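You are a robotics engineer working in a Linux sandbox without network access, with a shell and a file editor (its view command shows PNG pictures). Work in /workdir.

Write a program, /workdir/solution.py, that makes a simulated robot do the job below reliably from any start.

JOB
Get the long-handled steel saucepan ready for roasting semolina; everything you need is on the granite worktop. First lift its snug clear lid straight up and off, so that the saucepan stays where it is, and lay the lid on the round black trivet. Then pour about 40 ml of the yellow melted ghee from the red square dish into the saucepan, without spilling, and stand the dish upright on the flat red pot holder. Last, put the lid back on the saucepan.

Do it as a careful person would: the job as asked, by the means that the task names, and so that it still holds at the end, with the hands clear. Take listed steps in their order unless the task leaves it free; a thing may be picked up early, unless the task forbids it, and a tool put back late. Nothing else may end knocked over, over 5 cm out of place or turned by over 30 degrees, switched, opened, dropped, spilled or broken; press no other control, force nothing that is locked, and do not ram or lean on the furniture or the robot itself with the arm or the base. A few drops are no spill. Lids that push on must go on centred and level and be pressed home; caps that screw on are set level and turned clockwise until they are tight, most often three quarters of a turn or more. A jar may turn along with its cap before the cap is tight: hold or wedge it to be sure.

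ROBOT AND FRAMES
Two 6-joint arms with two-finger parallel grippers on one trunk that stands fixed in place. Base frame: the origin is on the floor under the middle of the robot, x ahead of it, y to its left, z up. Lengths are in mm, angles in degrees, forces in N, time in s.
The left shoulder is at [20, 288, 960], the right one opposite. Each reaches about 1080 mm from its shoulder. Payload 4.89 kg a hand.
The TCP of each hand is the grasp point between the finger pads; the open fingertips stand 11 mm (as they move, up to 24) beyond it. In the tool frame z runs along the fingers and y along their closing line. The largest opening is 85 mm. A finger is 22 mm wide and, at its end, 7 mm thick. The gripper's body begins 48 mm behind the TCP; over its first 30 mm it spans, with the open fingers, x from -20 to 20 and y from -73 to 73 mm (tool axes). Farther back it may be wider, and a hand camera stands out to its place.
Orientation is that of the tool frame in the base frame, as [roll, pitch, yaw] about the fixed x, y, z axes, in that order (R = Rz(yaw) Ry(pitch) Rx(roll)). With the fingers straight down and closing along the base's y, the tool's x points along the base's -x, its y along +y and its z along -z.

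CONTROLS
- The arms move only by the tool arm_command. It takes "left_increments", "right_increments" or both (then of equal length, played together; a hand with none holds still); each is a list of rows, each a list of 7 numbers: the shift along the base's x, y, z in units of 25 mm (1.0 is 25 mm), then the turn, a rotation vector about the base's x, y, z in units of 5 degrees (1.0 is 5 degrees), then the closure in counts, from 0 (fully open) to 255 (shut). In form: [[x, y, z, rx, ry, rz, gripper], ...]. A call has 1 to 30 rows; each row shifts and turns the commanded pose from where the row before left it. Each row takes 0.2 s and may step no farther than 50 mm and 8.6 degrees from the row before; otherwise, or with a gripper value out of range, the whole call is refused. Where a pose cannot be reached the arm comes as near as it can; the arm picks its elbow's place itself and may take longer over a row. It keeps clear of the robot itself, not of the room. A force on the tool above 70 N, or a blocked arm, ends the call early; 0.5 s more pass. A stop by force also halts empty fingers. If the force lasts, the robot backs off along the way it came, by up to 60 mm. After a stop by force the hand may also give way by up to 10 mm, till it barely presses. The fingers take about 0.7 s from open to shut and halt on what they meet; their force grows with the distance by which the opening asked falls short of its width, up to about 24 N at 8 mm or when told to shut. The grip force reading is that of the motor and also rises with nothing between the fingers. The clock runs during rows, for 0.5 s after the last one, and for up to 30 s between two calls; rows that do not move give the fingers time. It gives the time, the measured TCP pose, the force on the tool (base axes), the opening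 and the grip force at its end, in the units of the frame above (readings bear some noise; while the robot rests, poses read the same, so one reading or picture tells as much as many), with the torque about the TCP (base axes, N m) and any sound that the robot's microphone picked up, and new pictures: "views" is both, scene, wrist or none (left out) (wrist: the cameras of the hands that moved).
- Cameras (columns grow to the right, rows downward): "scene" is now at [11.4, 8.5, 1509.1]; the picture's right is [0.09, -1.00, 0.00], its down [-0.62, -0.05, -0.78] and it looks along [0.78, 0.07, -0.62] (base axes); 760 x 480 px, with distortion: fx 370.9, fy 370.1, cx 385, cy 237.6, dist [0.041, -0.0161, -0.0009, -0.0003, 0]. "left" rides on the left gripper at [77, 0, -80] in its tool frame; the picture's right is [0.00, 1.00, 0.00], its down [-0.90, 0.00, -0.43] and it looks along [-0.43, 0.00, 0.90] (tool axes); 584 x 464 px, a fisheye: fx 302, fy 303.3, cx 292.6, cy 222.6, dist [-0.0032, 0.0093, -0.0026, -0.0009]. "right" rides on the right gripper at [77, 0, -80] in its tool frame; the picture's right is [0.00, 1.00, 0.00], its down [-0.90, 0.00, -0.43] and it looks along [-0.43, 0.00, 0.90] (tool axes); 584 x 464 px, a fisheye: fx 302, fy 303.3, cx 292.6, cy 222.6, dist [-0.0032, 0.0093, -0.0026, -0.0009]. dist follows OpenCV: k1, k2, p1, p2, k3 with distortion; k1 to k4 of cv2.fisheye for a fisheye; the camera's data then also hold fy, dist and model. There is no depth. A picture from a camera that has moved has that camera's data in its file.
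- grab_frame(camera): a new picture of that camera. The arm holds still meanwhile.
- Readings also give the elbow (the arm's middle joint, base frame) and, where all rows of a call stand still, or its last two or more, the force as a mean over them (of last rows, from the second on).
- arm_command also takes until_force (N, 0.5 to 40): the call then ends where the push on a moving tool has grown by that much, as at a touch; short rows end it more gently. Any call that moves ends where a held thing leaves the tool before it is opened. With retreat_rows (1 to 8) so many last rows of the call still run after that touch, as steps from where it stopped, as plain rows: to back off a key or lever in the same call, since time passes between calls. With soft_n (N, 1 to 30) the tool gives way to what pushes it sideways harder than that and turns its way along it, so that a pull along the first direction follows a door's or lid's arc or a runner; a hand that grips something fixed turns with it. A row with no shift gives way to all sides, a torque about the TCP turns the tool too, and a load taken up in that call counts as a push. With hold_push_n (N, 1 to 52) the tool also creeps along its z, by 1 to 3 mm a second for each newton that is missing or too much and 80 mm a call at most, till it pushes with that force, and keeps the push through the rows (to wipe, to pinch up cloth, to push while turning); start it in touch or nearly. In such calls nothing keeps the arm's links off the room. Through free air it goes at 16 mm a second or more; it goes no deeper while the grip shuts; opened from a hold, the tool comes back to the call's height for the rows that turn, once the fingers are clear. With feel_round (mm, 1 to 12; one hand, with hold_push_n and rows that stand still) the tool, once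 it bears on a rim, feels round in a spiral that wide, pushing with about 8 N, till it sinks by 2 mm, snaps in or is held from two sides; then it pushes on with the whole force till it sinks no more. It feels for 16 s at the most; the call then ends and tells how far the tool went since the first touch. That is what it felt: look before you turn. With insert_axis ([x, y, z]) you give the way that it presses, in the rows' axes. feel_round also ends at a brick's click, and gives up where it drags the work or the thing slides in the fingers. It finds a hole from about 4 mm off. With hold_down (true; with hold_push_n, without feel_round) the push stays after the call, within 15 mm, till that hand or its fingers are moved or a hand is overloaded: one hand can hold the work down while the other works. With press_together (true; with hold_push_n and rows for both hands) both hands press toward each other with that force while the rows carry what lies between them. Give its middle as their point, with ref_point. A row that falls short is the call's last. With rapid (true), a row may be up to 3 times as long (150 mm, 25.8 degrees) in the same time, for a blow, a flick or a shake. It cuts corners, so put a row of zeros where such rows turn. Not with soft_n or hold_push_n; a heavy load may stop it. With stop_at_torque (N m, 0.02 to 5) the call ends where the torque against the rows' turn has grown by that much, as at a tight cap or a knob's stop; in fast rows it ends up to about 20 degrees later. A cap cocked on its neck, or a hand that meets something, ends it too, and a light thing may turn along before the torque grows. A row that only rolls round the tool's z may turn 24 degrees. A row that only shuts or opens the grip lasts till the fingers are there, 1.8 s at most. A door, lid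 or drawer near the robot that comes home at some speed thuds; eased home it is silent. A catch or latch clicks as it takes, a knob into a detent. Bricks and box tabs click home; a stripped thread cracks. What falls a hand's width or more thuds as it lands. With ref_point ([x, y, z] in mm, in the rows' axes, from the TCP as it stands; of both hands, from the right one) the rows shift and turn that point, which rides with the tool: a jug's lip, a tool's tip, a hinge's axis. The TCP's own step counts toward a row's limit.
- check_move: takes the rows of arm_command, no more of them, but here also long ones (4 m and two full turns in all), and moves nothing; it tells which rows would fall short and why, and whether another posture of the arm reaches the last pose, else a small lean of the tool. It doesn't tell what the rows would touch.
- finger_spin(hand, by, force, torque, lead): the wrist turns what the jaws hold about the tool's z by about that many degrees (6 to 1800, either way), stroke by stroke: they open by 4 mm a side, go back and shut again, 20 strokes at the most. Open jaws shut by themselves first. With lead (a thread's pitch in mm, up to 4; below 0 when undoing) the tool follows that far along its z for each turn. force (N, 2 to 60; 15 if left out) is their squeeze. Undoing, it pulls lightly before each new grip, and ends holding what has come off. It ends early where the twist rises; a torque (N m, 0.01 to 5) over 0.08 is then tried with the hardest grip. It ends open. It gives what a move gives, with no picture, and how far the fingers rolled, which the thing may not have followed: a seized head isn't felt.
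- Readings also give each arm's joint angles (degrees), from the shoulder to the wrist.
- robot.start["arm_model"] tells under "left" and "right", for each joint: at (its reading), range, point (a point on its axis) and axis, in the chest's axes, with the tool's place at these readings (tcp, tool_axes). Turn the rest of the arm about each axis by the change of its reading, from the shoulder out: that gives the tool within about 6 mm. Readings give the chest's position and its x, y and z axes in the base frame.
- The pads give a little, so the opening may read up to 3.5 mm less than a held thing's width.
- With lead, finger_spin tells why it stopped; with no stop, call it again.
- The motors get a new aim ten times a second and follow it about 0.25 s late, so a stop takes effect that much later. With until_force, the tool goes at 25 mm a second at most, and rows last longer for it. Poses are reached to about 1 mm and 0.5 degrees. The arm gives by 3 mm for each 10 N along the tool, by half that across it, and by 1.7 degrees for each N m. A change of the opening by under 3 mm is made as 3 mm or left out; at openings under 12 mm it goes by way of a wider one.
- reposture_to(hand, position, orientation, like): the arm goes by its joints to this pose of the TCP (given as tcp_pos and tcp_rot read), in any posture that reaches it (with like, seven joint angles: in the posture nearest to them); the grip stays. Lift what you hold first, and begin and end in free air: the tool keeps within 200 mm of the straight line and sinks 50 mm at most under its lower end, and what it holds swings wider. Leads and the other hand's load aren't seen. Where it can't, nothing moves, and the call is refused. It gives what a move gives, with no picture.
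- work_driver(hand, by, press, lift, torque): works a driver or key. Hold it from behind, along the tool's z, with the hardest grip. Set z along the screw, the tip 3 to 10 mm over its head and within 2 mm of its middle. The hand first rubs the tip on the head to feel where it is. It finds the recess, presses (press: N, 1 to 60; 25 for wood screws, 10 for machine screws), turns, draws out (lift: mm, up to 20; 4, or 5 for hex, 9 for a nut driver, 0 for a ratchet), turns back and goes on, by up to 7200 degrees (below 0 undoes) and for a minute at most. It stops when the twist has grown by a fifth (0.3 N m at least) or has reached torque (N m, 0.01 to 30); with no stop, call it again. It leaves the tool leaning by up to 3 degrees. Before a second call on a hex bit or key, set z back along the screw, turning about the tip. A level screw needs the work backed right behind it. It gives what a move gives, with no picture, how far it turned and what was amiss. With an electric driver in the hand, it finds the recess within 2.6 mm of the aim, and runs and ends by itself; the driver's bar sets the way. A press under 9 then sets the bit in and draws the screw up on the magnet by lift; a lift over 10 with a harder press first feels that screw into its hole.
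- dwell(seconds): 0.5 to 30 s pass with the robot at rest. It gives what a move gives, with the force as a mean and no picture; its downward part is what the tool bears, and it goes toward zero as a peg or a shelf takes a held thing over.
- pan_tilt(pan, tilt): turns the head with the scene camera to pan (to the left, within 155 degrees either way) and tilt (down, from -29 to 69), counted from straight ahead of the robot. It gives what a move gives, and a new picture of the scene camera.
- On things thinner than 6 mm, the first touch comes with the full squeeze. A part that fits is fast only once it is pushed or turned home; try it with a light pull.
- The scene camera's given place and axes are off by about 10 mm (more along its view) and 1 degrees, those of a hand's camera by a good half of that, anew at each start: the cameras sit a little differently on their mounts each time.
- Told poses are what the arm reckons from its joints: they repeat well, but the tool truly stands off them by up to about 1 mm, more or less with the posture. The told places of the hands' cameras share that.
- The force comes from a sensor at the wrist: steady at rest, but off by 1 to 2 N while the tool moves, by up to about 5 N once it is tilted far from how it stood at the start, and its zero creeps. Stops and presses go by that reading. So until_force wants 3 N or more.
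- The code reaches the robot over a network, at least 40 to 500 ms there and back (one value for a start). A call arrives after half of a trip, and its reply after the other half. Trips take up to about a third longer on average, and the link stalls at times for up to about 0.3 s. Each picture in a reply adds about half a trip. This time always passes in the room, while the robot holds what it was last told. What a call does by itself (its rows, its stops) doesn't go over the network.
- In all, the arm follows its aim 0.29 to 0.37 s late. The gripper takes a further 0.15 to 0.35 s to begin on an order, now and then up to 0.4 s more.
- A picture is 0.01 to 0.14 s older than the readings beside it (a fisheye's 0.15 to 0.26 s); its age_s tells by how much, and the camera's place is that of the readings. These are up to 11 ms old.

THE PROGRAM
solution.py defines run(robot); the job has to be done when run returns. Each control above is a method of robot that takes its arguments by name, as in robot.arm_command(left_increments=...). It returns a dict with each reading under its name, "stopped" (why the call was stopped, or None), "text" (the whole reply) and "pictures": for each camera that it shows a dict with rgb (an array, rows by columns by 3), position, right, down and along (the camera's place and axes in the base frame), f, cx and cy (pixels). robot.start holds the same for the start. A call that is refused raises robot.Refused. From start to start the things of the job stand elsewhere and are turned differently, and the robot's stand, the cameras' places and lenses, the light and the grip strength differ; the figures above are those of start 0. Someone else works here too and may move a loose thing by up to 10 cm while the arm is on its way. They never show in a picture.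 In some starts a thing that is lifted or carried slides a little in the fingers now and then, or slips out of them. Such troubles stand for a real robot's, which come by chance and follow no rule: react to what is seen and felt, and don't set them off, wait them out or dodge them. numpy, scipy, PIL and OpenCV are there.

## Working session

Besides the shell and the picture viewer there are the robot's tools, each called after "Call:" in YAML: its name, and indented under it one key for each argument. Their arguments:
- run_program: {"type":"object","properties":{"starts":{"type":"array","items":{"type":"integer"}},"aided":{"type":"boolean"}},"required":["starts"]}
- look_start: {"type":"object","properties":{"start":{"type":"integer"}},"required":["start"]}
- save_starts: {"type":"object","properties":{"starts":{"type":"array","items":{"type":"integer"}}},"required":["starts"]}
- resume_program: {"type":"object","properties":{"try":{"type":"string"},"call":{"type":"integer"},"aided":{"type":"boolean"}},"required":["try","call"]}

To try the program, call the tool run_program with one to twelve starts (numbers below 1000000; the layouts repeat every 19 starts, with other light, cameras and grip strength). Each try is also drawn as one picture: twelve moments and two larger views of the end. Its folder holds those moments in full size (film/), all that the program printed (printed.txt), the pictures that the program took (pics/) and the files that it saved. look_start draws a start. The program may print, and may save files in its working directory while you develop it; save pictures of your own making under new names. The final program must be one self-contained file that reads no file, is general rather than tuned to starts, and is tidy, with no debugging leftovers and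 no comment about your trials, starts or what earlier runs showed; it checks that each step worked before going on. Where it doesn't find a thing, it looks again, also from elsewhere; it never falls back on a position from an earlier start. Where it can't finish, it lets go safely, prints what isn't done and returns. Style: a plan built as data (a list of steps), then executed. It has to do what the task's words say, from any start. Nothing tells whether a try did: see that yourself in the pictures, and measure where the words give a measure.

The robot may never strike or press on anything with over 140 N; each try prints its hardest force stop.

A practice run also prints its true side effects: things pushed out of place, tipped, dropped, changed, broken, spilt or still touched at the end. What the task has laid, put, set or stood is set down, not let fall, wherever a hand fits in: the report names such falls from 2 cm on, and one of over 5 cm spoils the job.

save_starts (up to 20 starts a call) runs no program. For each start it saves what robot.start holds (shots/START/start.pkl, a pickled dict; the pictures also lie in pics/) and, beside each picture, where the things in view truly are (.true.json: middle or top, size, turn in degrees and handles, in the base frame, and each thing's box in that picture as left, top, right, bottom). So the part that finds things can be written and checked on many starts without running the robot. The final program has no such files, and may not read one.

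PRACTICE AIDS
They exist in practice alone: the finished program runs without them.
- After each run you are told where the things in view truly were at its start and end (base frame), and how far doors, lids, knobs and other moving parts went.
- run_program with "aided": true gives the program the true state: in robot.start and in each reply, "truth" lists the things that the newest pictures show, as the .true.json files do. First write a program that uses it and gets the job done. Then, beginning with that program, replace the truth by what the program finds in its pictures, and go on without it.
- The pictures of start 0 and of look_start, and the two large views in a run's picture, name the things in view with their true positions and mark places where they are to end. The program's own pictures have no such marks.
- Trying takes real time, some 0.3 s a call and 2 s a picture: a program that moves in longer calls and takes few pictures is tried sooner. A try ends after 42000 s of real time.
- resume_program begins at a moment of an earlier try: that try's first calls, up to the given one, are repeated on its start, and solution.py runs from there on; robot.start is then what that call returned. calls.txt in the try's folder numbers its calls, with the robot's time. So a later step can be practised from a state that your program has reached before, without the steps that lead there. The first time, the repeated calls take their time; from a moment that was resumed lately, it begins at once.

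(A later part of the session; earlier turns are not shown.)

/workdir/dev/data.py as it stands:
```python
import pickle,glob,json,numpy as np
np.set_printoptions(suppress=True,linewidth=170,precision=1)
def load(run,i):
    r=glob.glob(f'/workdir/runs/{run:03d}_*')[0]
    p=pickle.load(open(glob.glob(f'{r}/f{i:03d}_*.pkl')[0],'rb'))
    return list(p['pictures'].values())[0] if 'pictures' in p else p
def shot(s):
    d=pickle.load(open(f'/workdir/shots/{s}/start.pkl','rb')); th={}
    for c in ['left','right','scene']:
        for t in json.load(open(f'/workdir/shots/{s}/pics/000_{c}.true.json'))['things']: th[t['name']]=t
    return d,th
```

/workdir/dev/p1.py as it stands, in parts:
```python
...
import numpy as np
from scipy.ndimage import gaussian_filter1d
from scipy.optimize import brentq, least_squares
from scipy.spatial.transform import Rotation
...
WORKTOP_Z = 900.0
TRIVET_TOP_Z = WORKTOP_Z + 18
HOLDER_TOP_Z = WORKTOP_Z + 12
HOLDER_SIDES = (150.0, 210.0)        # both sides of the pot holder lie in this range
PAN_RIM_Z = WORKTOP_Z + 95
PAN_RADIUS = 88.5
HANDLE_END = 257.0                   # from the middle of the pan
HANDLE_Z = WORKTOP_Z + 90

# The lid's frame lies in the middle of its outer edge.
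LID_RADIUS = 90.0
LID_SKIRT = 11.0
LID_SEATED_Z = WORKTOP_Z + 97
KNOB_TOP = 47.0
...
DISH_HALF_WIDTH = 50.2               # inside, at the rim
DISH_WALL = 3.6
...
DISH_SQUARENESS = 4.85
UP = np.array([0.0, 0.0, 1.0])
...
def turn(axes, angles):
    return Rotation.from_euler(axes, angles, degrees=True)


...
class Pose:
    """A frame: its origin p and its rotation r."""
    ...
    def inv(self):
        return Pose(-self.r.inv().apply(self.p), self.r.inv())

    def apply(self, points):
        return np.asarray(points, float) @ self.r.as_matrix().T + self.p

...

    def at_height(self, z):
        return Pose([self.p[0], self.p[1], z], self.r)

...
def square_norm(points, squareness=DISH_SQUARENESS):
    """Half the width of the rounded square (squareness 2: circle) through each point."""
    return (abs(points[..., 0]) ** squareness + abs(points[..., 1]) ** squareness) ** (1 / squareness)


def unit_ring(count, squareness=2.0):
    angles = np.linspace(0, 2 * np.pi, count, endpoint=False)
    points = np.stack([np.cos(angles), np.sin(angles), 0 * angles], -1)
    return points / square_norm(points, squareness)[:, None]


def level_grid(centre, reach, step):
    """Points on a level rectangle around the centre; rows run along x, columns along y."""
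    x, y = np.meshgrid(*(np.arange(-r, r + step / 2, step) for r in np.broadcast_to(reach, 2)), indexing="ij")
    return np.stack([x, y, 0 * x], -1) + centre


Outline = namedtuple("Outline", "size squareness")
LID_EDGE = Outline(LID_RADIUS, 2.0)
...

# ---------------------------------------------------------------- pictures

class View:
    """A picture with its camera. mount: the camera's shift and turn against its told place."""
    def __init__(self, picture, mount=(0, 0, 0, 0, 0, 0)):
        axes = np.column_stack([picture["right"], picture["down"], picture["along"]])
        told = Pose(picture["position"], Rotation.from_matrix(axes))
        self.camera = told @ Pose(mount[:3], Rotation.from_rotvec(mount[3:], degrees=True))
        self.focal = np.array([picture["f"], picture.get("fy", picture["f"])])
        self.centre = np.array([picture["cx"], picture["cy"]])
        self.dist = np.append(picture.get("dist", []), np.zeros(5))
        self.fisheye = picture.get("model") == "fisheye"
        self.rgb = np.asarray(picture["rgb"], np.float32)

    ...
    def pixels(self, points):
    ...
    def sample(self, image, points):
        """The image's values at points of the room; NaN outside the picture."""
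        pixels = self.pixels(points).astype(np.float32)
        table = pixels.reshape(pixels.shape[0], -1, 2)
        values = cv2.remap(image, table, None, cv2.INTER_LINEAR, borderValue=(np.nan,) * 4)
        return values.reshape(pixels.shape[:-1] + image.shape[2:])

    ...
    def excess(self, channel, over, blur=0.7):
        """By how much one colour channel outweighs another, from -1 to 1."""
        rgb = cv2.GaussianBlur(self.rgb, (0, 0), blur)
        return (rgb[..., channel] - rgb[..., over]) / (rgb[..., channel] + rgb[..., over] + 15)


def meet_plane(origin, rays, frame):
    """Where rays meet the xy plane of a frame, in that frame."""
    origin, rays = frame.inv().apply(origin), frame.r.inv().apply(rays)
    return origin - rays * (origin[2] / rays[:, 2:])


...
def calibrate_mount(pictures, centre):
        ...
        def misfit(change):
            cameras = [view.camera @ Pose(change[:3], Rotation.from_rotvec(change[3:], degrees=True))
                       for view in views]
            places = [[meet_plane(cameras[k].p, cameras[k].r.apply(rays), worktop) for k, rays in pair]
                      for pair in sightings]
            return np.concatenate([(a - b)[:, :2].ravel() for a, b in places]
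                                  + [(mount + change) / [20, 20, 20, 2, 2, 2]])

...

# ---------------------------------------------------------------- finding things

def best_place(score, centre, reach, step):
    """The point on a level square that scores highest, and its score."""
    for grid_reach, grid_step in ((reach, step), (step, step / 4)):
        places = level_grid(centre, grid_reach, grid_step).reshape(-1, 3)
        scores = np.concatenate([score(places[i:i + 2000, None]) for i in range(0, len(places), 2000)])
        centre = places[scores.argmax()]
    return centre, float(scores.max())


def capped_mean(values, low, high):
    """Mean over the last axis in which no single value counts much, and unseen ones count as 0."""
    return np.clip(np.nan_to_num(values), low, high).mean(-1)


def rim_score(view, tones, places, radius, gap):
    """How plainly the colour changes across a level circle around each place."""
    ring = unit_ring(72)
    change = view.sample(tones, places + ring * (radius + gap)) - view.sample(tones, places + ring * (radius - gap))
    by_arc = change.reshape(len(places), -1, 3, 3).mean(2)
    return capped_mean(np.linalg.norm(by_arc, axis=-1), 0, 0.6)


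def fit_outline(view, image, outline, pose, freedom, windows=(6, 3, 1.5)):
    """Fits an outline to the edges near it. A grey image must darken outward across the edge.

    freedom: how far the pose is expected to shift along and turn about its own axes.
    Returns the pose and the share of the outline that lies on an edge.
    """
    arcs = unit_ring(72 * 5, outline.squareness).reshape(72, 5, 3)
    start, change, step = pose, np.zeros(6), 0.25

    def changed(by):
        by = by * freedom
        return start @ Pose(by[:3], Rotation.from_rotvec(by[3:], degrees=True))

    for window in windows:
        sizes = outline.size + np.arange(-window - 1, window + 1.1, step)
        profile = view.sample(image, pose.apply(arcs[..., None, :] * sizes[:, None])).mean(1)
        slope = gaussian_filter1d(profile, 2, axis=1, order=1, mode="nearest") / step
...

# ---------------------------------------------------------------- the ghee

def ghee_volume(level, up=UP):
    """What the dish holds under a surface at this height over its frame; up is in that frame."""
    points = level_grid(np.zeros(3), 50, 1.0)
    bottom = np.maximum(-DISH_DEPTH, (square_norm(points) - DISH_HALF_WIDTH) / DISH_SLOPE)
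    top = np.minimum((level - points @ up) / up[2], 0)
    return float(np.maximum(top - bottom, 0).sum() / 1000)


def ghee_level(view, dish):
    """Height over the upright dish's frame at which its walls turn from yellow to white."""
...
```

```bash
cd /workdir; cp dev/p1.py dev/p1_old.py; python3 - <<'E'
s=open('dev/p1.py').read()
a=s.index('# ---------------------------------------------------------------- finding things'); b=s.index('# ---------------------------------------------------------------- the ghee')
s=s[:a]+'''# ---------------------------------------------------------------- finding things

def best_pose(score, guess, reach, step):
    """The pose near the guess that scores highest, and its score.

    reach and step give the search grid along and about the guess's own axes; axes with no step stay
    as they are. score gets a function that puts points of the thing's frame into the room for each
    pose under test.
    """
    reach, step = (np.pad(np.array(values, float), (0, 6 - len(values))) for values in (reach, step))

    def rate(changes):
        turns = Rotation.from_rotvec(changes[:, 3:], degrees=True).as_matrix().swapaxes(1, 2)
        return score(lambda points: guess.apply(points @ turns + changes[:, None, :3]))

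    ticks = [np.arange(-r, r + s / 2, s) if r else [0.0] for r, s in zip(reach, step)]
    grid = np.stack(np.meshgrid(*ticks), -1).reshape(-1, 6)
    start = grid[np.concatenate([rate(grid[i:i + 1000]) for i in range(0, len(grid), 1000)]).argmax()]
    moves = np.diag(step)[step > 0]
    simplex = np.vstack([np.zeros(len(moves)), np.eye(len(moves))])
    polish = minimize(lambda by: -rate((start + by @ moves)[None])[0], simplex[0], method="Nelder-Mead",
                      options={"initial_simplex": simplex, "xatol": 0.03, "fatol": 0.001})
    change = start + polish.x @ moves
    return guess @ Pose(change[:3], Rotation.from_rotvec(change[3:], degrees=True)), -polish.fun


def capped_mean(values, low, high):
    """Mean over the last axis in which no single value counts much, and unseen ones count as 0."""
    return np.clip(np.nan_to_num(values), low, high).mean(-1)


def level_pose(point, z):
    return Pose([point[0], point[1], z])


def circle_score(view, circles, gap):
    """Scores how plainly the colour changes across circles, each given as radius, height and weight."""
    tones, ring = view.tones(), unit_ring(144)
    colours = tones + 2 * (tones - tones.mean(-1, keepdims=True))

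    def score(place):
        total = 0
        for radius, height, weight in circles:
            outer, inner = (view.sample(colours, place(ring * (radius + side) + height * UP)) for side in (gap, -gap))
            change = np.nan_to_num(np.linalg.norm((outer - inner).reshape(len(outer), -1, 3, 3).mean(2), axis=-1))
            total = total + weight * np.mean(change / (change + 0.3), -1)
        return total

    return score


def steel_score(view):
    """Scores how much cooler in colour and smoother than the granite around it a disc is."""
    tones, ring = view.tones(), unit_ring(36)
    grey = tones.mean(-1)
    cool = cv2.GaussianBlur(tones[..., 2] - tones[..., 0] + 0.25 * grey, (0, 0), 1.5)
    pattern = abs(grey - cv2.GaussianBlur(grey, (0, 0), 2))
    disc = ring * np.resize([20, 55, 40, 55], 36)[:, None]

    def score(place):
        cooler = view.sample(cool, place(disc)) - view.sample(cool, place(110 * ring))
        rougher = view.sample(pattern, place(disc)) - 0.07
        return 2 * capped_mean(cooler, -0.15, 0.15) - 4 * capped_mean(rougher, -0.1, 0.08)

    return score


def find_trivet(view, centre, reach):
    """A black ring with bars on the bright worktop."""
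    grey, ring, steel = view.tones(0.6).mean(-1), unit_ring(48), steel_score(view)

    def score(place):
        darker = view.sample(grey, place(98 * ring)) - view.sample(grey, place(86 * ring))
        return capped_mean(darker, -0.8, 0.8) - steel(place)

    pose, total = best_pose(score, level_pose(centre, TRIVET_TOP_Z - 2), reach, [6, 6])
    return pose.at_height(TRIVET_TOP_Z) if total > 0.6 else None


def spot_lid(view, centre, reach, z):
    """Rough place of a level lid at this height: a steel band around dark glass and a darker knob."""
    grey, ring, steel = view.tones(0.8).mean(-1), unit_ring(36), steel_score(view)
    knob = np.vstack([7 * unit_ring(4), 15 * unit_ring(8)]) + (KNOB_TOP - 3) * UP

    def score(place):
        around, band, glass = (view.sample(grey, place(radius * ring + height * UP))
                               for radius, height in ((102, 0), (86, 1), (72, 6)))
        knob_tone = np.median(np.nan_to_num(view.sample(grey, place(knob)), nan=9), -1, keepdims=True)
        return (capped_mean(band - glass, -0.6, 0.4) + capped_mean(around - glass, -0.6, 0.4)
                + capped_mean(band - knob_tone, -0.3, 0.3) + (steel(place) if z == LID_SEATED_Z else 0))

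    pose, total = best_pose(score, level_pose(centre, z), reach, [6, 6])
    return pose if total > 0.4 else None


def fit_lid(view, guess, reach, step):
    """Exact pose of the lid, by both edges of its smooth steel band, and how well it fits."""
    pose, _ = best_pose(circle_score(view, LID_BAND, 1.4), guess, reach, step)
    return best_pose(circle_score(view, LID_BAND, 0.7), pose, [], np.sign(step))


def find_pan(view, centre, reach):
    """Middle of the rim of the open saucepan, which may be partly hidden."""
    rough, _ = best_pose(circle_score(view, PAN_RIM, 3), level_pose(centre, PAN_RIM_Z), reach, [5, 5])
    pose, total = best_pose(circle_score(view, PAN_RIM, 1.5), rough, [5, 5], [1, 1])
    return pose if total > 0.2 else None


def find_handle(views, pan):
    """Heading of the saucepan's handle: a smooth, straight bar that leads away from it."""
    headings = np.arange(-180, 180, 1.0)
    lengths = np.linspace(115, HANDLE_END - 12, 60)
    sideways = np.array([-17.0, -6.0, 0.0, 6.0, 17.0])
    bar = np.stack(np.broadcast_arrays(lengths, sideways[:, None], 0.0), -1)
    points = np.array([Pose(pan.p, turn("z", h)).at_height(PAN_RIM_Z).apply(bar) for h in headings])
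    scores = 0
    for view in views:
        strips = view.sample(view.tones(), points).reshape(len(headings), 5, 6, 10, 3)
        colour, speckle = strips.mean(3), abs(np.diff(strips, axis=3)).mean((3, 4))
        for inner, outer in ((1, 0), (3, 4)):
            scores = scores + capped_mean(np.linalg.norm(colour[:, inner] - colour[:, outer], axis=-1), 0, 0.5)
            scores = scores + 8 * capped_mean(speckle[:, outer] - speckle[:, 2], -0.04, 0.04)
    return float(headings[np.argmax(scores)])


def spot_dish(view, centre, reach, z):
    """Rough pose of a level dish with its rim at this height: a thin red square with ghee in it."""
    red, yellow = view.excess(0, 1), view.excess(1, 2)
    floor, ring = level_grid(-40 * UP, 30, 15).reshape(-1, 3), unit_ring(48, DISH_SQUARENESS)

    def ghee(place):
        return capped_mean(view.sample(yellow, place(floor)) - 0.35, 0, 0.2) * 5

    def rim(place):
        inside = np.maximum(view.sample(red, place(43 * ring)), 0)
        return capped_mean(view.sample(red, place((DISH_HALF_WIDTH + DISH_WALL / 2) * ring)) - inside, -0.3, 0.3)

    rough, share = best_pose(ghee, level_pose(centre, z), reach, [12, 12])
    pose, contrast = best_pose(rim, rough, [42, 42, 0, 0, 0, 42], [3, 3, 0, 0, 0, 6])
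    return pose if share > 0.1 and contrast > 0.06 else None


def fit_dish(view, guess, reach, step):
    """Exact pose of the dish, by the edge between its white inside and its red rim."""
    green = cv2.GaussianBlur(view.rgb[..., 1], (0, 0), 0.5)
    light, ring = green / (cv2.GaussianBlur(green, (0, 0), 12) + 10), unit_ring(180, DISH_SQUARENESS)

    def edge(gap):
        return lambda place: capped_mean(view.sample(light, place(ring * (DISH_HALF_WIDTH - gap)))
                                         - view.sample(light, place(ring * (DISH_HALF_WIDTH + gap))), -0.2, 0.4 * gap)

    pose, _ = best_pose(edge(1.5), guess, reach, step)
    for gap in (1.0, 0.5):
        pose, contrast = best_pose(edge(gap), pose, [], gap * np.sign(step))
    return pose if contrast > 0.07 else None


def find_holder(view, centre, reach):
    """Middle of the pot holder: a wide red square, which may be partly hidden."""
    red, ring = view.excess(0, 1), unit_ring(48, 8.0)
    disc = np.vstack([25 * unit_ring(8), 65 * unit_ring(16)])

    def patch(place):
        return capped_mean(view.sample(red, place(disc)) - 0.25, -0.2, 0.2)

    def border(place):
        inner, outer = (view.sample(red, place((HOLDER_HALF_WIDTH + side) * ring)) for side in (-9, 9))
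        return capped_mean(inner - outer, -0.3, 0.3)

    rough, _ = best_pose(lambda place: patch(place) + border(place), level_pose(centre, HOLDER_TOP_Z), reach, [12, 12])
    pose, contrast = best_pose(border, rough, [36, 36, 0, 0, 0, 42], [6, 6, 0, 0, 0, 6])
    return pose if contrast > 0.1 else None


'''+s[b:]
a=s.index('Outline = namedtuple'); b=s.index('# ---------------------------------------------------------------- pictures')
s=s[:a]+s[b:]
s=s.replace('from scipy.ndimage import gaussian_filter1d\n','').replace('brentq, least_squares','brentq, least_squares, minimize')
s=s.replace('HOLDER_SIDES = (150.0, 210.0)        # both sides of the pot holder lie in this range','HOLDER_HALF_WIDTH = 89.0')
s=s.replace('PAN_RADIUS = 88.5\n','PAN_RADIUS = 88.5\nPAN_RIM = [(PAN_RADIUS, 0, 1.0), (PAN_RADIUS - 14, 0, -0.7)]     # an edge, and none just inside it\n').replace('HANDLE_Z = WORKTOP_Z + 90\n','')
s=s.replace('LID_RADIUS = 90.0\n','LID_BAND = [(90, 0, 1.0), (82, 3, 0.5), (86, 1.5, -1.0)]         # two edges, and none between them\n')
open('dev/p1.py','w').write(s)
E
cat > t.py <<'E'
import sys,time; sys.path.insert(0,'dev')
from p1 import *
from data import *
import p1
ob=p1.best_pose; last=[]
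def bp(*a):
    r=ob(*a); last.append(round(float(r[1]),2)); return r
p1.best_pose=bp
def err(p,t): return None if p is None else (p.p-t)[:2].round(0)
for s in map(int,sys.argv[1:]):
    d,th=shot(s); v=View(d['pictures']['scene']); t0=time.time(); last.clear()
    C=np.array([700,0,0.]); R=[290,700]
    tr=find_trivet(v,C,R); lid=spot_lid(v,C,R,LID_SEATED_Z); di=spot_dish(v,C,R,951.7); ho=find_holder(v,C,R)
    print(s,err(tr,th['trivet']['centre']),err(lid,th['saucepan lid']['centre']),err(di,th['red square dish']['centre']),di and round((di.yaw-th['red square dish']['yaw']+45)%90-45),err(ho,th['pot holder']['centre']),lid and find_handle([v],lid)-th['saucepan']['yaw'],last,round(time.time()-t0,1))
E
python3 t.py $(seq 0 18)
cat > t5.py <<'E'
import sys,time; sys.path.insert(0,'dev')
from p1 import *
from data import *
import p1
ob=p1.best_pose; last=[]
def bp(*a):
    r=ob(*a); last.append(round(float(r[1]),2)); return r
p1.best_pose=bp
np.set_printoptions(precision=1)
mL,mR,m7=pickle.load(open('m1.pkl','rb'))
def sh(p): return None if p is None else f'{p.p} {p.r.as_rotvec(degrees=True)}'
def T(): 
    global t0; r=(list(last),round(time.time()-t0,2)); t0=time.time(); last.clear(); return r
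t0=time.time()
for r,i,z in [(3,0,997),(3,1,997),(3,2,997),(3,3,997),(3,4,997),(2,1,997),(2,5,997),(2,6,997),(2,7,997),(2,13,929),(2,14,997),(2,13,997),(2,1,929)]:
    pic=load(r,i); v=View(pic,mL)
    c=np.array([670,120,z]) if i!=13 else np.array([600,500,z])
    a=spot_lid(v,c,[130,130],z)
    if a is None: print('none',T()); continue
    f2,s=fit_lid(v,a,[15,15],[1.5,1.5])
    f,s=fit_lid(v,f2,[],[1,1,1,1,1])
    print(r,i,a.p,f2.p,sh(f),T())
for r,i in [(2,7),(2,9),(2,11),(2,12)]:
    pic=load(r,i); v=View(pic,mL); c=np.array(pic['position'])+[77,0,-80-45]
    for off,rv in [((0,0,0),(0,0,0)),((3,0,-3),(0,4,0)),((-4,0,-5),(0,-8,0))]:
        f,s=fit_lid(v,Pose(c+off,Rotation.from_rotvec(rv,degrees=True)),[12,0,9,0,10],[1.5,.5,1.5,.5,2])
        print(r,i,f.p-c,f.r.as_rotvec(degrees=True),T())
for r,i,m in [(2,9,mL),(2,11,mL),(2,14,mL),(5,4,mL),(5,5,mL),(5,7,mL),(5,33,mL),(5,47,mL),(6,6,m7),(6,36,m7),(6,50,np.zeros(6))]:
    pic=load(r,i); v=View(pic,m); c=np.array([650,100,995.]) if r<6 else np.array([*shot(7)[1]['saucepan lid']['centre'][:2],995])
    f=find_pan(v,c+[20,-30,0],[130,130]); print(r,i,f and f.p-c,T())
E
python3 t5.py
```

```text
0 [5. 2.] [10.  4.] [11. -7.] 4 [ 11. -20.] 5.0 [1.08, 1.08, 0.62, 0.13, 0.43, 0.27] 1.0
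1 [-9. -9.] [ -8. -12.] [-6. -4.] 1 [ -1. -13.] 102.0 [0.98, 1.02, 0.49, 0.12, 0.46, 0.3] 1.1
2 [13.  2.] [9. 3.] [4. 0.] 0 [ 6. -6.] 4.0 [1.1, 1.03, 0.54, 0.11, 0.37, 0.28] 1.1
3 [13.  5.] [ 5. -3.] [ 1. -2.] 1 [ -2. -12.] -1.0 [0.97, 1.08, 0.54, 0.12, 0.48, 0.29] 1.1
4 [-18.  14.] [-18.  20.] [-7. 24.] 3 [-6. 43.] 2.0 [1.2, 1.1, 0.51, 0.13, 0.44, 0.29] 1.1
5 [-0. 26.] [-8. 15.] [-9. 15.] 1 [-6.  9.] -133.0 [1.02, 1.11, 0.63, 0.12, 0.37, 0.3] 1.1
6 [-35. -28.] [-51. -23.] [-25.  -6.] 1 [-33. -11.] 188.0 [0.96, 0.91, 0.54, 0.16, 0.35, 0.3] 1.1
7 [17. 16.] [12.  9.] [3. 3.] 1 [11.  5.] 5.0 [1.12, 1.03, 0.72, 0.15, 0.48, 0.3] 1.1
8 [-26. -33.] [-21. -18.] [-13. -13.] 3 [-21. -13.] 7.0 [1.22, 0.97, 0.7, 0.14, 0.46, 0.29] 1.1
9 [-2. 10.] [-3. 12.] [-1.  9.] 2 [ 9. 21.] 6.0 [1.11, 1.06, 0.66, 0.12, 0.34, 0.29] 1.1
10 [-21. -28.] [-16.  -3.] [-7.  1.] 4 [-1. 15.] -5.0 [1.04, 1.16, 0.67, 0.12, 0.49, 0.3] 1.1
11 [13. 24.] [ 4. 14.] [1. 8.] 1 [-10.   4.] 5.0 [1.08, 1.02, 0.74, 0.12, 0.36, 0.3] 1.1
12 [ 6. 28.] [ 5. 25.] [-0. 23.] -4 [-6. 15.] 1.0 [1.04, 1.06, 0.64, 0.13, 0.36, 0.3] 1.1
13 [-12.  -5.] [-7.  2.] [-0. -4.] 0 [ 10. -19.] 7.0 [1.09, 1.06, 0.74, 0.1, 0.38, 0.29] 1.1
14 [-34. -31.] [-48. -35.] [-24.   1.] 1 [-47.  15.] 159.0 [1.03, 0.84, 0.62, 0.14, 0.5, 0.3] 1.1
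15 [12. 18.] [14. 12.] [13. 10.] 1 [21. 15.] -6.0 [1.11, 0.99, 0.6, 0.14, 0.46, 0.29] 1.1
16 [-5. -9.] [-14.  -5.] [-12.  -6.] 0 [-27.   3.] -185.0 [1.25, 1.03, 0.62, 0.14, 0.41, 0.3] 1.1
17 [26. 13.] [ 9. 10.] [-1. 13.] 0 [-22.  19.] 9.0 [0.99, 1.13, 0.51, 0.12, 0.34, 0.27] 1.1
18 [14. 14.] [10.  8.] [8. 5.] -1 [14. 12.] -2.0 [1.08, 1.02, 0.47, 0.12, 0.44, 0.26] 1.1
3 0 [649.9 101.3 997. ] [649.5  99.5 997. ] [649.9  98.8 996.7] [ 1.6  0.8 -0. ] ([1.38, 0.66, 0.59, 0.69, 0.61], 0.29)
3 1 [652.8 102.1 997. ] [649.2  99.8 997. ] [649.5  99.4 997.7] [ 0.9  0.6 -0. ] ([1.2, 0.84, 0.77, 0.85, 0.78], 0.26)
3 2 [651.8  97.6 997. ] [649.3  99.4 997. ] [649.5  99.4 996.7] [0.2 0.4 0. ] ([1.33, 0.75, 0.69, 0.76, 0.7], 0.24)
3 3 [646.6 103.8 997. ] [649.4  99.3 997. ] [649.4  99.3 997.3] [0.2 0.1 0. ] ([1.24, 0.72, 0.65, 0.72, 0.65], 0.25)
3 4 [640.  105.5 997. ] [649.6  99.2 997. ] [649.2  99.6 997.4] [-0.1 -0.  -0. ] ([1.19, 0.6, 0.54, 0.61, 0.56], 0.26)
2 1 [647.7 104.4 997. ] [649.2  99.5 997. ] [649.6  99.3 996.7] [0.5 0.7 0. ] ([1.38, 0.7, 0.63, 0.73, 0.65], 0.26)
2 5 [651.   96.6 997. ] [649.6  99.3 997. ] [649.5  99.  997.3] [0.6 0.1 0. ] ([1.39, 0.79, 0.74, 0.79, 0.75], 0.27)
2 6 [654.8  96.1 997. ] [649.7  99.9 997. ] [649.6 100.  997.5] [-0.3  0.2 -0. ] ([1.18, 0.67, 0.65, 0.7, 0.68], 0.26)
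2 7 [650.6  96.  997. ] [649.9  99.4 997. ] [649.9  99.7 997.7] [-0.3  0.4 -0. ] ([1.15, 0.68, 0.66, 0.72, 0.7], 0.26)
2 13 [579.  543.5 929. ] [581.4 544.6 929. ] [581.5 544.2 929.1] [0.8 0.5 0. ] ([1.02, 0.73, 0.64, 0.75, 0.65], 0.23)
2 14 [652.8  95.  997. ] [645.7  95.7 997. ] [645.6  95.3 998.7] [-0.4 -0.1  0. ] ([1.08, 0.36, 0.28, 0.38, 0.3], 0.27)
2 13 [723.6 393.  997. ] [732.7 389.8 997. ] [732.2 389.6 997.8] [ 0.7 -0.  -0. ] ([0.73, 0.21, 0.15, 0.21, 0.15], 0.28)
2 1 [648.5 100.  929. ] [646.1  94.2 929. ] [646.1  93.8 931.1] [ 2.3  1.3 -0. ] ([0.68, 0.33, 0.25, 0.34, 0.27], 0.27)
2 7 [0.9 0.5 1. ] [-0.4  0.6  0. ] ([0.71, 0.7], 0.32)
2 7 [ 0.7 -0.1  0.9] [0.1 0.3 0. ] ([0.71, 0.7], 0.3)
2 7 [0.8 0.4 0.9] [-0.3  0.4 -0. ] ([0.72, 0.7], 0.33)
2 9 [ 0.4 -0.1  0.8] [0.  0.3 0. ] ([0.72, 0.71], 0.34)
2 9 [0.4 0.  0.8] [-0.1  0.3  0. ] ([0.72, 0.71], 0.3)
2 9 [0.4 0.1 0.7] [-0.1  0.3 -0. ] ([0.72, 0.7], 0.31)
2 11 [0.4 0.2 0.5] [-0.2  0.1 -0. ] ([0.7, 0.69], 0.35)
2 11 [0.4 0.1 0.5] [-0.1  0.2  0. ] ([0.7, 0.69], 0.32)
2 11 [0.4 0.1 0.5] [-0.2  0.2 -0. ] ([0.7, 0.69], 0.33)
2 12 [0.4 0.5 0.7] [-0.3  0.3  0. ] ([0.69, 0.67], 0.3)
2 12 [0.4 0.5 0.6] [-0.3  0.3  0. ] ([0.69, 0.67], 0.3)
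2 12 [0.6 0.6 0.8] [-0.4  0.5 -0. ] ([0.69, 0.66], 0.29)
2 9 [ 4.9 -5.4  0. ] ([0.36, 0.35], 0.2)
2 11 [ 0.7 -0.5  0. ] ([0.41, 0.42], 0.21)
2 14 [-1.7 -0.9  0. ] ([0.4, 0.45], 0.2)
5 4 [-0.2 -0.1  0. ] ([0.39, 0.41], 0.2)
5 5 [-0.1  0.8  0. ] ([0.33, 0.34], 0.2)
5 7 [-0.3  1.   0. ] ([0.35, 0.35], 0.2)
5 33 [0.4 0.2 0. ] ([0.32, 0.31], 0.2)
5 47 [0.7 0.7 0. ] ([0.31, 0.3], 0.2)
6 6 [100.6  31.9   0. ] ([0.38, 0.34], 0.22)
6 36 [95.6 29.1  0. ] ([0.39, 0.35], 0.21)
6 50 [10.1  9.6  0. ] ([0.53, 0.51], 0.21)
```

```bash
cd /workdir; cat > t6.py <<'E'
import sys,time; sys.path.insert(0,'dev')
from p1 import *
from data import *
import p1
ob=p1.best_pose; last=[]
def bp(*a):
    r=ob(*a); last.append(round(float(r[1]),2)); return r
p1.best_pose=bp
np.set_printoptions(precision=1)
mL,mR,m7=pickle.load(open('m1.pkl','rb'))
def sh(p): return None if p is None else f'{p.p} {p.r.as_euler("xyz",degrees=True)}'
def T(): 
    global t0; r=(list(last),round(time.time()-t0,2)); t0=time.time(); last.clear(); return r
t0=time.time()
def lv(v,f):
    l=f and ghee_level(v,f); return l and (round(l,2),round(ghee_volume(l),1))
for r,i,m in [(3,k,mR) for k in range(5,16)]+[(6,k,m7) for k in (0,1,2,3,5,16,27,38,49)]:
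    pic=load(r,i); v=View(pic,m); th=shot(0 if r==3 else 7)[1]; c=np.array(th['red square dish']['centre'])
    a=spot_dish(v,c+[30,-40,0],[130,130],951.7)
    if a is None: print('none',T()); continue
    f2=fit_dish(v,a,[4,4,0,0,0,4],[1,1,0,0,0,1]); f=f2 and fit_dish(v,f2,[],[1]*6)
    h=find_holder(v,th['pot holder']['centre'],[130,130])
    print(r,i,sh(f2),sh(f),lv(v,f2),lv(v,f),h and (h.p-th['pot holder']['centre'])[:2],T())
G=Pose([0,-52,0],turn('x',11)*turn('xyz',[180,0,180]))
for r,i,m in [(3,16,mR),(3,17,mR),(3,19,mR)]+[(6,k,m7) for k in (4,6,8,9,14,15,17,20,25,26,28,31,33,36,37,39,42,47)]:
    pic=load(r,i); v=View(pic,m); st=pic['state']; H=Pose(st['right_tcp_pos'],turn('xyz',st['right_tcp_rot']))
    g=H@G.inv()
    f=fit_dish(v,g,[6,0,6,0,8],[2,1,2,1,2,1])
    print(r,i,f and sh(g.inv()@f),f and round(f.tilt,1),lv(v,f),T())
E
python3 t6.py
```

```text
3 5 [ 577.3 -386.8  951.7] [  0.    0.  -22.8] [ 577.3 -386.9  952.5] [ -0.5   0.4 -23.1] None (-37.17, 72.2) [ -6.3 -10.2] ([1.0, 0.24, 0.59, 0.4, 0.2, 0.59, 0.4, 0.2, 0.5, 0.3], 0.25)
3 6 [ 577.3 -385.7  951.7] [  0.   0. -23.] [ 577.9 -386.3  951.8] [  0.2   0.5 -23.8] (-36.84, 74.5) (-36.61, 76.1) [ -3.7 -13.3] ([1.0, 0.25, 0.59, 0.4, 0.2, 0.59, 0.4, 0.2, 0.5, 0.3], 0.24)
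3 7 [ 578.  -387.   951.7] [  0.    0.  -22.5] [ 577.9 -387.1  952.4] [  1.3   1.  -23.9] (-35.97, 80.7) (-35.1, 86.8) [-15.  -10.5] ([1.0, 0.26, 0.59, 0.4, 0.2, 0.59, 0.4, 0.2, 0.37, 0.17], 0.25)
3 8 [ 577.4 -386.8  951.7] [  0.    0.  -22.6] [ 577.3 -387.4  951.9] [  1.2   0.2 -22.4] (-35.93, 81.0) (-35.77, 82.1) None ([1.0, 0.3, 0.6, 0.4, 0.2, 0.6, 0.4, 0.2, 0.07, 0.1], 0.23)
3 9 [ 577.4 -386.8  951.7] [  0.   0. -23.] [ 577.9 -387.1  951.1] [  0.6   0.1 -22.5] (-36.25, 78.7) (-36.18, 79.2) [-19.   -2.3] ([0.97, 0.24, 0.57, 0.4, 0.2, 0.58, 0.4, 0.2, 0.31, 0.19], 0.26)
3 10 [ 577.7 -386.7  951.7] [  0.   0. -23.] [ 576.6 -386.5  952.7] [ -0.6   0.6 -23.6] (-36.35, 78.0) (-36.4, 77.6) [-14.9  -7.7] ([0.67, 0.23, 0.5, 0.34, 0.17, 0.5, 0.34, 0.17, 0.28, 0.24], 0.26)
3 11 [ 577.2 -386.7  951.7] [  0.    0.  -23.3] [ 577.7 -386.   950.6] [  0.8   0.2 -22.9] (-36.02, 80.3) (-35.8, 81.9) [-15.5 -10.1] ([0.71, 0.23, 0.55, 0.39, 0.2, 0.56, 0.39, 0.2, 0.28, 0.17], 0.27)
3 12 [ 576.9 -386.5  951.7] [  0.    0.  -22.7] [ 576.8 -386.9  951.6] [  0.1  -0.1 -21.8] (-35.92, 81.0) (-35.72, 82.4) [-18.2 -12.6] ([0.62, 0.25, 0.57, 0.39, 0.2, 0.57, 0.39, 0.2, 0.12, 0.21], 0.27)
none ([0.0, -0.03], 0.1)
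3 14 [ 577.4 -387.1  951.7] [  0.    0.  -21.7] [ 577.4 -386.9  951.2] [ -0.6  -0.4 -21.9] (-36.74, 75.2) (-36.37, 77.8) [-24.7 -76. ] ([0.89, 0.25, 0.54, 0.37, 0.18, 0.54, 0.37, 0.18, 0.19, 0.16], 0.29)
3 15 [ 577.2 -387.   951.7] [  0.   0. -23.] [ 577.5 -386.9  950.9] [ -0.3  -0.3 -22.9] (-36.35, 78.0) (-35.76, 82.2) [-17.5  -9.9] ([0.74, 0.22, 0.47, 0.32, 0.16, 0.47, 0.32, 0.16, 0.1, 0.14], 0.3)
6 0 [ 552.  -234.1  951.7] [  0.    0.  -13.9] [ 552.  -234.1  951.8] [  0.1  -0.  -13.9] None None [2.3 2.2] ([1.0, 0.29, 0.6, 0.4, 0.2, 0.6, 0.4, 0.2, 0.22, 0.2], 0.27)
6 1 [ 551.9 -233.7  951.7] [  0.    0.  -13.9] [ 551.9 -233.7  951.7] [  0.    0.  -13.9] (-34.44, 91.6) (-34.44, 91.6) [7.3 6.7] ([1.0, 0.29, 0.6, 0.4, 0.2, 0.6, 0.4, 0.2, 0.5, 0.3], 0.24)
6 2 [ 551.2 -234.4  951.7] [  0.    0.  -14.8] [ 551.4 -234.   952.1] [  0.6   0.4 -13.4] (-35.59, 83.3) (-36.21, 79.0) [-0.9 10.4] ([0.85, 0.25, 0.56, 0.39, 0.2, 0.56, 0.39, 0.2, 0.12, 0.2], 0.28)
6 3 [ 552.5 -234.2  951.7] [  0.    0.  -14.4] [ 552.  -234.5  952.6] [  0.5   0.3 -14.1] (-35.83, 81.7) (-36.14, 79.5) None ([0.98, 0.28, 0.56, 0.37, 0.19, 0.56, 0.37, 0.19, -0.02, 0.09], 0.29)
6 5 [ 553.3 -233.3  951.7] [  0.   0. -15.] [ 552.7 -233.9  953. ] [ -0.3  -0.  -13.3] (-35.57, 83.5) (-36.05, 80.1) None ([0.87, 0.22, 0.46, 0.3, 0.15, 0.47, 0.32, 0.16, 0.02, 0.07], 0.31)
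6 16 [ 553.4 -233.5  951.7] [  0.    0.  -15.1] [ 552.8 -234.1  953. ] [ -0.7   0.1 -14.4] (-36.13, 79.5) (-36.45, 77.3) None ([0.87, 0.22, 0.46, 0.31, 0.16, 0.47, 0.33, 0.16, 0.03, 0.07], 0.31)
6 27 [ 553.7 -233.7  951.7] [  0.    0.  -15.1] [ 553.3 -234.   952.5] [ -0.1   0.1 -14.3] (-38.66, 61.9) (-38.91, 60.2) None ([0.84, 0.22, 0.46, 0.31, 0.16, 0.46, 0.32, 0.16, 0.03, 0.07], 0.28)
6 38 [ 552.7 -234.5  951.7] [  0.    0.  -15.3] [ 552.3 -234.7  952.4] [ -0.1   0.1 -13.7] (-40.45, 49.6) (-40.61, 48.5) None ([0.85, 0.22, 0.46, 0.31, 0.16, 0.47, 0.33, 0.16, 0.03, 0.07], 0.27)
6 49 [ 553.4 -233.   951.7] [  0.   0. -15.] [ 552.6 -233.6  952.8] [ -0.2   0.3 -14.1] None None None ([0.18, 0.22, 0.47, 0.31, 0.15, 0.47, 0.32, 0.16, 0.03, 0.07], 0.28)
3 16 [ 1.5 -0.1 -4.5] [ 0.3  1.4 -0.3] 10.1 (-24.98, 162.4) ([0.27, 0.19, 0.1], 0.08)
3 17 [-0.3  2.9 -3.4] [ 1.2 -1.1  1. ] 10.0 (-34.72, 89.6) ([0.43, 0.3, 0.15], 0.12)
3 19 [-0.1  2.6 -3.9] [ 1. -1.  1.] 10.2 (-34.78, 89.2) ([0.43, 0.31, 0.15], 0.11)
6 4 [-0.1  1.7  0.2] [ 2.  -0.5 -0.2] 2.0 (-35.62, 83.2) ([0.46, 0.31, 0.14], 0.13)
6 6 [ 0.6  2.6 -0.8] [ 2.8 -0.9  0.1] 3.0 (-35.81, 81.8) ([0.42, 0.28, 0.14], 0.1)
6 8 [-0.8 -0.1  2.8] [ 0.7  0.6 -0.1] 29.1 (-34.54, 90.9) ([0.41, 0.28, 0.14], 0.1)
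6 9 [-0.5  1.7  1.5] [ 2.  -0.1  1.1] 38.8 (-33.53, 98.1) ([0.39, 0.3, 0.15], 0.11)
6 14 [-0.1  2.1  0.7] [ 0.9 -0.8  0.3] 1.2 (-36.53, 76.7) ([0.42, 0.27, 0.14], 0.09)
6 15 [-0.5  0.5  1.3] [ 0.8 -0.1  0.8] 0.9 (-36.46, 77.2) ([0.46, 0.31, 0.15], 0.09)
6 17 [-0.6  2.3  1.2] [ 0.3 -0.7  0.4] 1.1 (-36.81, 74.7) ([0.42, 0.28, 0.13], 0.09)
6 20 [-1.3  0.8  2.2] [1.1 0.  1.5] 45.2 (-34.45, 91.5) ([0.4, 0.28, 0.14], 0.12)
6 25 [-0.6 -0.1  2.2] [ 0.5  0.1 -0.5] 0.3 (-38.96, 59.8) ([0.42, 0.29, 0.14], 0.1)
6 26 [0.1 1.5 1.3] [ 1.4 -0.2  0.1] 1.6 (-38.95, 59.9) ([0.46, 0.31, 0.15], 0.1)
6 28 [-0.   1.5  1.1] [ 0.9 -0.6  0.8] 1.1 (-39.11, 58.8) ([0.42, 0.28, 0.13], 0.1)
6 31 [-0.8  1.5  2.3] [ 1.1 -0.3  1.9] 51.3 (-38.01, 66.4) ([0.36, 0.28, 0.14], 0.09)
6 33 [-0.4  1.1  2.1] [ 1.8 -0.1  1. ] 51.0 None ([0.39, 0.29, 0.14], 0.1)
6 36 [ 0.1 -0.1  1.5] [ 1.5  0.5 -1.1] 1.8 (-40.59, 48.6) ([0.41, 0.29, 0.15], 0.11)
6 37 [-0.1  1.3  1.9] [1.5 0.  0.1] 1.8 (-40.97, 46.0) ([0.45, 0.3, 0.14], 0.09)
6 39 [0.2 1.4 1.8] [ 0.6 -0.4  1.1] 0.7 (-41.05, 45.5) ([0.42, 0.28, 0.13], 0.11)
6 42 [-1.3  1.1  3.3] [ 1.7 -0.5  1.9] 74.3 None ([0.38, 0.29, 0.14], 0.09)
6 47 [-0.4  1.   1.9] [ 0.9 -0.4  2. ] 0.9 None ([0.42, 0.27, 0.14], 0.1)
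```

```bash
cd /workdir; python3 - <<'E'
s=open('dev/p1.py').read()
a=s.index('def fit_dish'); b=s.index('def find_holder')
s=s[:a]+'''def fit_dish(view, guess, reach, step):
    """Exact pose of the dish, by the edge between its white inside and its red rim."""
    red, ring = view.excess(0, 1, 0.4), unit_ring(180, DISH_SQUARENESS)

    def rim(place):
        outer, inner = (view.sample(red, place(ring * (DISH_HALF_WIDTH + side))) for side in (1.7, -1.7))
        return capped_mean(outer - inner, -0.1, 0.3)

    pose, _ = best_pose(rim, guess, reach, step)
    free = np.eye(6)[np.flatnonzero(step)]
    for window in (3.0, 1.5):
        sizes = DISH_HALF_WIDTH + np.arange(-window, window + 0.1, 0.2)
        profile = view.sample(red, pose.apply(ring[:, None] * sizes[:, None]))
        rise = np.nan_to_num(gaussian_filter1d(profile, 2.5, order=1, mode="nearest"))
        peak = np.maximum(rise - 0.7 * rise.max(1, keepdims=True), 0)
        found = rise.max(1) > 0.012
        if found.sum() < 60:
            return None
        size = peak[found] @ sizes / peak[found].sum(1)
        rays = view.rays(view.pixels(pose.apply(ring[found] * size[:, None])))
        fit = least_squares(lambda by: square_norm(meet_plane(view.camera.p, rays, pose.changed(by @ free)))
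                            - DISH_HALF_WIDTH, np.zeros(len(free)), loss="cauchy", f_scale=0.3)
        pose = pose.changed(fit.x @ free)
    return pose if np.sum(abs(fit.fun) < 0.8) > 60 else None


'''+s[b:]
s=s.replace('from scipy.optimize','from scipy.ndimage import gaussian_filter1d\nfrom scipy.optimize')
s=s.replace('''    def at_height(self, z):''','''    def changed(self, by):
        """After a shift along its own axes and a turn about them, six numbers in all."""
        return self @ Pose(by[:3], Rotation.from_rotvec(by[3:], degrees=True))

    def at_height(self, z):''')
s=s.replace('told @ Pose(mount[:3], Rotation.from_rotvec(mount[3:], degrees=True))','told.changed(mount)')
s=s.replace('''[view.camera @ Pose(change[:3], Rotation.from_rotvec(change[3:], degrees=True))
                       for view in views]''','[view.camera.changed(change) for view in views]')
s=s.replace('''    change = start + polish.x @ moves
    return guess @ Pose(change[:3], Rotation.from_rotvec(change[3:], degrees=True)), -polish.fun''','''    return guess.changed(start + polish.x @ moves), -polish.fun''')
open('dev/p1.py','w').write(s)
E
python3 t6.py | cut -c1-190
```

```text
3 5 [ 577.6 -386.9  951.7] [  0.   0. -23.] [ 576.5 -386.9  954.5] [ -0.4  -0.4 -23.1] None (-37.97, 66.7) [ -6.3 -10.2] ([1.0, 0.24, 0.26, 0.26, 0.5, 0.3], 0.24)
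3 6 [ 577.6 -386.   951.7] [  0.    0.  -22.8] [ 577.1 -386.5  953.8] [ -0.2  -0.2 -23.3] (-36.39, 77.6) (-36.99, 73.4) [ -3.7 -13.3] ([1.0, 0.25, 0.27, 0.27, 0.5, 0.3], 0.23)
3 7 [ 577.3 -386.9  951.7] [  0.    0.  -23.2] [ 577.1 -386.7  953.1] [  0.1  -1.  -23.1] (-35.92, 81.0) (-36.71, 75.4) [-15.  -10.5] ([1.0, 0.26, 0.27, 0.27, 0.37, 0.17], 0.23)
3 8 [ 577.5 -387.   951.7] [  0.    0.  -23.1] [ 577.6 -386.9  952.2] [ -0.2   0.3 -23.1] (-35.88, 81.3) (-36.26, 78.6) None ([1.0, 0.3, 0.3, 0.3, 0.07, 0.1], 0.23)
3 9 [ 577.4 -386.8  951.7] [  0.   0. -23.] [ 577.4 -386.8  951.3] [  0.   -0.5 -22.9] (-36.24, 78.7) (-36.11, 79.7) [-19.   -2.3] ([0.97, 0.24, 0.26, 0.27, 0.31, 0.19], 0.23)
3 10 [ 577.6 -387.2  951.7] [  0.    0.  -22.9] [ 577.  -386.8  952.2] [ -0.2  -0.8 -23.1] (-36.33, 78.1) (-36.55, 76.5) [-14.9  -7.7] ([0.67, 0.23, 0.24, 0.24, 0.28, 0.24], 0.22)
3 11 [ 577.1 -387.2  951.7] [  0.    0.  -23.3] [ 577.2 -386.9  951.7] [  0.6   0.  -23.2] (-35.82, 81.8) (-36.14, 79.5) [-15.5 -10.1] ([0.71, 0.23, 0.24, 0.24, 0.28, 0.17], 0.22)
3 12 [ 577.3 -386.5  951.7] [  0.    0.  -22.7] [ 575.3 -387.3  952.9] [ -0.   -0.  -22.8] (-36.13, 79.5) (-35.86, 81.5) [-18.2 -12.6] ([0.62, 0.25, 0.26, 0.26, 0.12, 0.21], 0.22)
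none ([0.0, -0.03], 0.1)
3 14 [ 577.3 -387.3  951.7] [  0.    0.  -22.9] [ 577.  -387.4  952.3] [ -0.2  -0.  -22.9] (-36.58, 76.3) (-36.75, 75.1) [-24.7 -76. ] ([0.89, 0.25, 0.26, 0.26, 0.19, 0.16], 0.23)
3 15 [ 576.9 -387.2  951.7] [  0.    0.  -22.7] [ 576.8 -387.2  952. ] [ -0.2  -0.1 -22.9] (-36.11, 79.6) (-36.21, 78.9) [-17.5  -9.9] ([0.74, 0.22, 0.23, 0.23, 0.1, 0.14], 0.24)
6 0 [ 552.5 -233.7  951.7] [  0.    0.  -14.9] [ 550.9 -234.1  956. ] [  0.1   0.4 -14.9] None None [2.3 2.2] ([1.0, 0.29, 0.3, 0.3, 0.22, 0.2], 0.24)
6 1 [ 552.1 -233.5  951.7] [  0.    0.  -14.6] [ 551.4 -234.3  954.5] [ -0.1  -0.1 -14.9] None (-35.51, 83.9) [7.3 6.7] ([1.0, 0.29, 0.3, 0.3, 0.5, 0.3], 0.21)
6 2 [ 551.4 -233.7  951.7] [  0.   0. -14.] [ 550.6 -233.7  952.9] [ -0.3   0.1 -14.6] (-35.99, 80.5) (-36.24, 78.7) [-0.9 10.4] ([0.85, 0.25, 0.25, 0.25, 0.12, 0.2], 0.24)
6 3 [ 552.1 -234.5  951.7] [  0.    0.  -15.9] [ 551.6 -234.9  953.5] [  0.1   0.1 -15.5] (-35.4, 84.8) (-36.26, 78.6) None ([0.98, 0.28, 0.28, 0.28, -0.02, 0.09], 0.21)
6 5 [ 552.6 -233.6  951.7] [  0.    0.  -14.6] [ 552.1 -233.9  953.3] [ -0.1  -0.1 -14.6] (-35.1, 86.8) (-36.11, 79.6) None ([0.87, 0.22, 0.23, 0.23, 0.02, 0.07], 0.22)
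6 16 [ 552.7 -233.7  951.7] [  0.    0.  -14.8] [ 552.3 -233.9  953.1] [ -0.1  -0.1 -14.8] (-35.74, 82.3) (-36.64, 75.9) None ([0.87, 0.22, 0.23, 0.23, 0.03, 0.07], 0.22)
6 27 [ 552.9 -234.   951.7] [  0.    0.  -14.8] [ 552.4 -234.2  953.2] [ -0.1  -0.  -14.9] (-38.19, 65.1) (-39.11, 58.8) None ([0.84, 0.22, 0.23, 0.23, 0.03, 0.07], 0.23)
6 38 [ 552.  -234.8  951.7] [  0.    0.  -14.7] [ 551.5 -235.   953.2] [ -0.1  -0.  -14.7] (-39.98, 52.8) (-40.88, 46.7) None ([0.85, 0.22, 0.23, 0.23, 0.03, 0.07], 0.21)
6 49 [ 552.6 -233.2  951.7] [  0.    0.  -14.7] [ 552.1 -233.5  953.2] [ -0.   -0.  -14.8] None None None ([0.18, 0.22, 0.23, 0.23, 0.03, 0.07], 0.21)
3 16 [-0.1 -0.9  2.5] [ 7.1  0.4 -0.1] 3.2 (-33.36, 99.4) ([0.15], 0.05)
3 17 [-0.8  1.  -1.9] [ 1.2 -0.2  0.2] 9.9 (-34.76, 89.3) ([0.23], 0.06)
3 19 [-0.7  0.6 -2.3] [ 1.  -0.1  0.1] 10.2 (-34.79, 89.1) ([0.23], 0.06)
6 4 [-0.9  0.5  2.3] [1.1 0.2 0.3] 1.1 (-36.09, 79.8) ([0.21], 0.05)
6 6 [-0.6 -0.5  2.2] [1.5 0.1 0. ] 1.7 (-35.94, 80.9) ([0.23], 0.05)
6 8 [-1.6 -0.8  3.9] [0.3 0.4 1.1] 29.4 (-34.58, 90.6) ([0.22], 0.04)
6 9 [-1.3  0.4  3. ] [ 1.4 -0.   0.4] 39.1 (-33.58, 97.8) ([0.22], 0.07)
6 14 [-0.5 -0.3  2. ] [1.5 0.1 0. ] 1.6 (-36.47, 77.1) ([0.22], 0.06)
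6 15 [-1.  0.  2.] [1.  0.  0.2] 1.2 (-36.68, 75.6) ([0.21], 0.06)
6 17 [-0.8 -0.2  2. ] [ 1.6  0.  -0.1] 1.9 (-36.5, 76.9) ([0.23], 0.05)
6 20 [-1.8  0.   3.1] [ 0.8 -0.2  0.2] 45.5 (-34.58, 90.6) ([0.21], 0.06)
6 25 [-0.8 -0.3  2.1] [ 1.7  0.  -0.2] 1.4 (-38.97, 59.8) ([0.22], 0.05)
6 26 [-0.7  0.2  2.9] [1.  0.2 0.2] 1.3 (-39.15, 58.5) ([0.21], 0.05)
6 28 [-0.5 -0.5  2.2] [1.5 0.1 0. ] 1.6 (-38.96, 59.8) ([0.23], 0.05)
6 31 [-1.4 -0.1  4.4] [-0.   0.2  0.7] 51.7 None ([0.22], 0.06)
6 33 [-1.7 -0.3  4.8] [-0.2  0.3  0.9] 52.2 None ([0.21], 0.06)
6 36 [-0.6 -0.1  1.9] [1.5 0.1 0.1] 1.7 (-40.76, 47.4) ([0.22], 0.05)
6 37 [-0.7  0.1  3. ] [ 1.1 -0.   0.2] 1.3 (-40.97, 46.1) ([0.21], 0.05)
6 39 [-0.5 -0.6  2.6] [1.5 0.  0. ] 1.6 (-40.8, 47.2) ([0.23], 0.05)
6 42 [-2.3 -0.1  5.4] [0.3 0.1 1.4] 75.0 None ([0.22], 0.05)
6 47 [-0.8 -0.5  2.5] [ 1.5  0.1 -0. ] 1.5 None ([0.23], 0.05)
```

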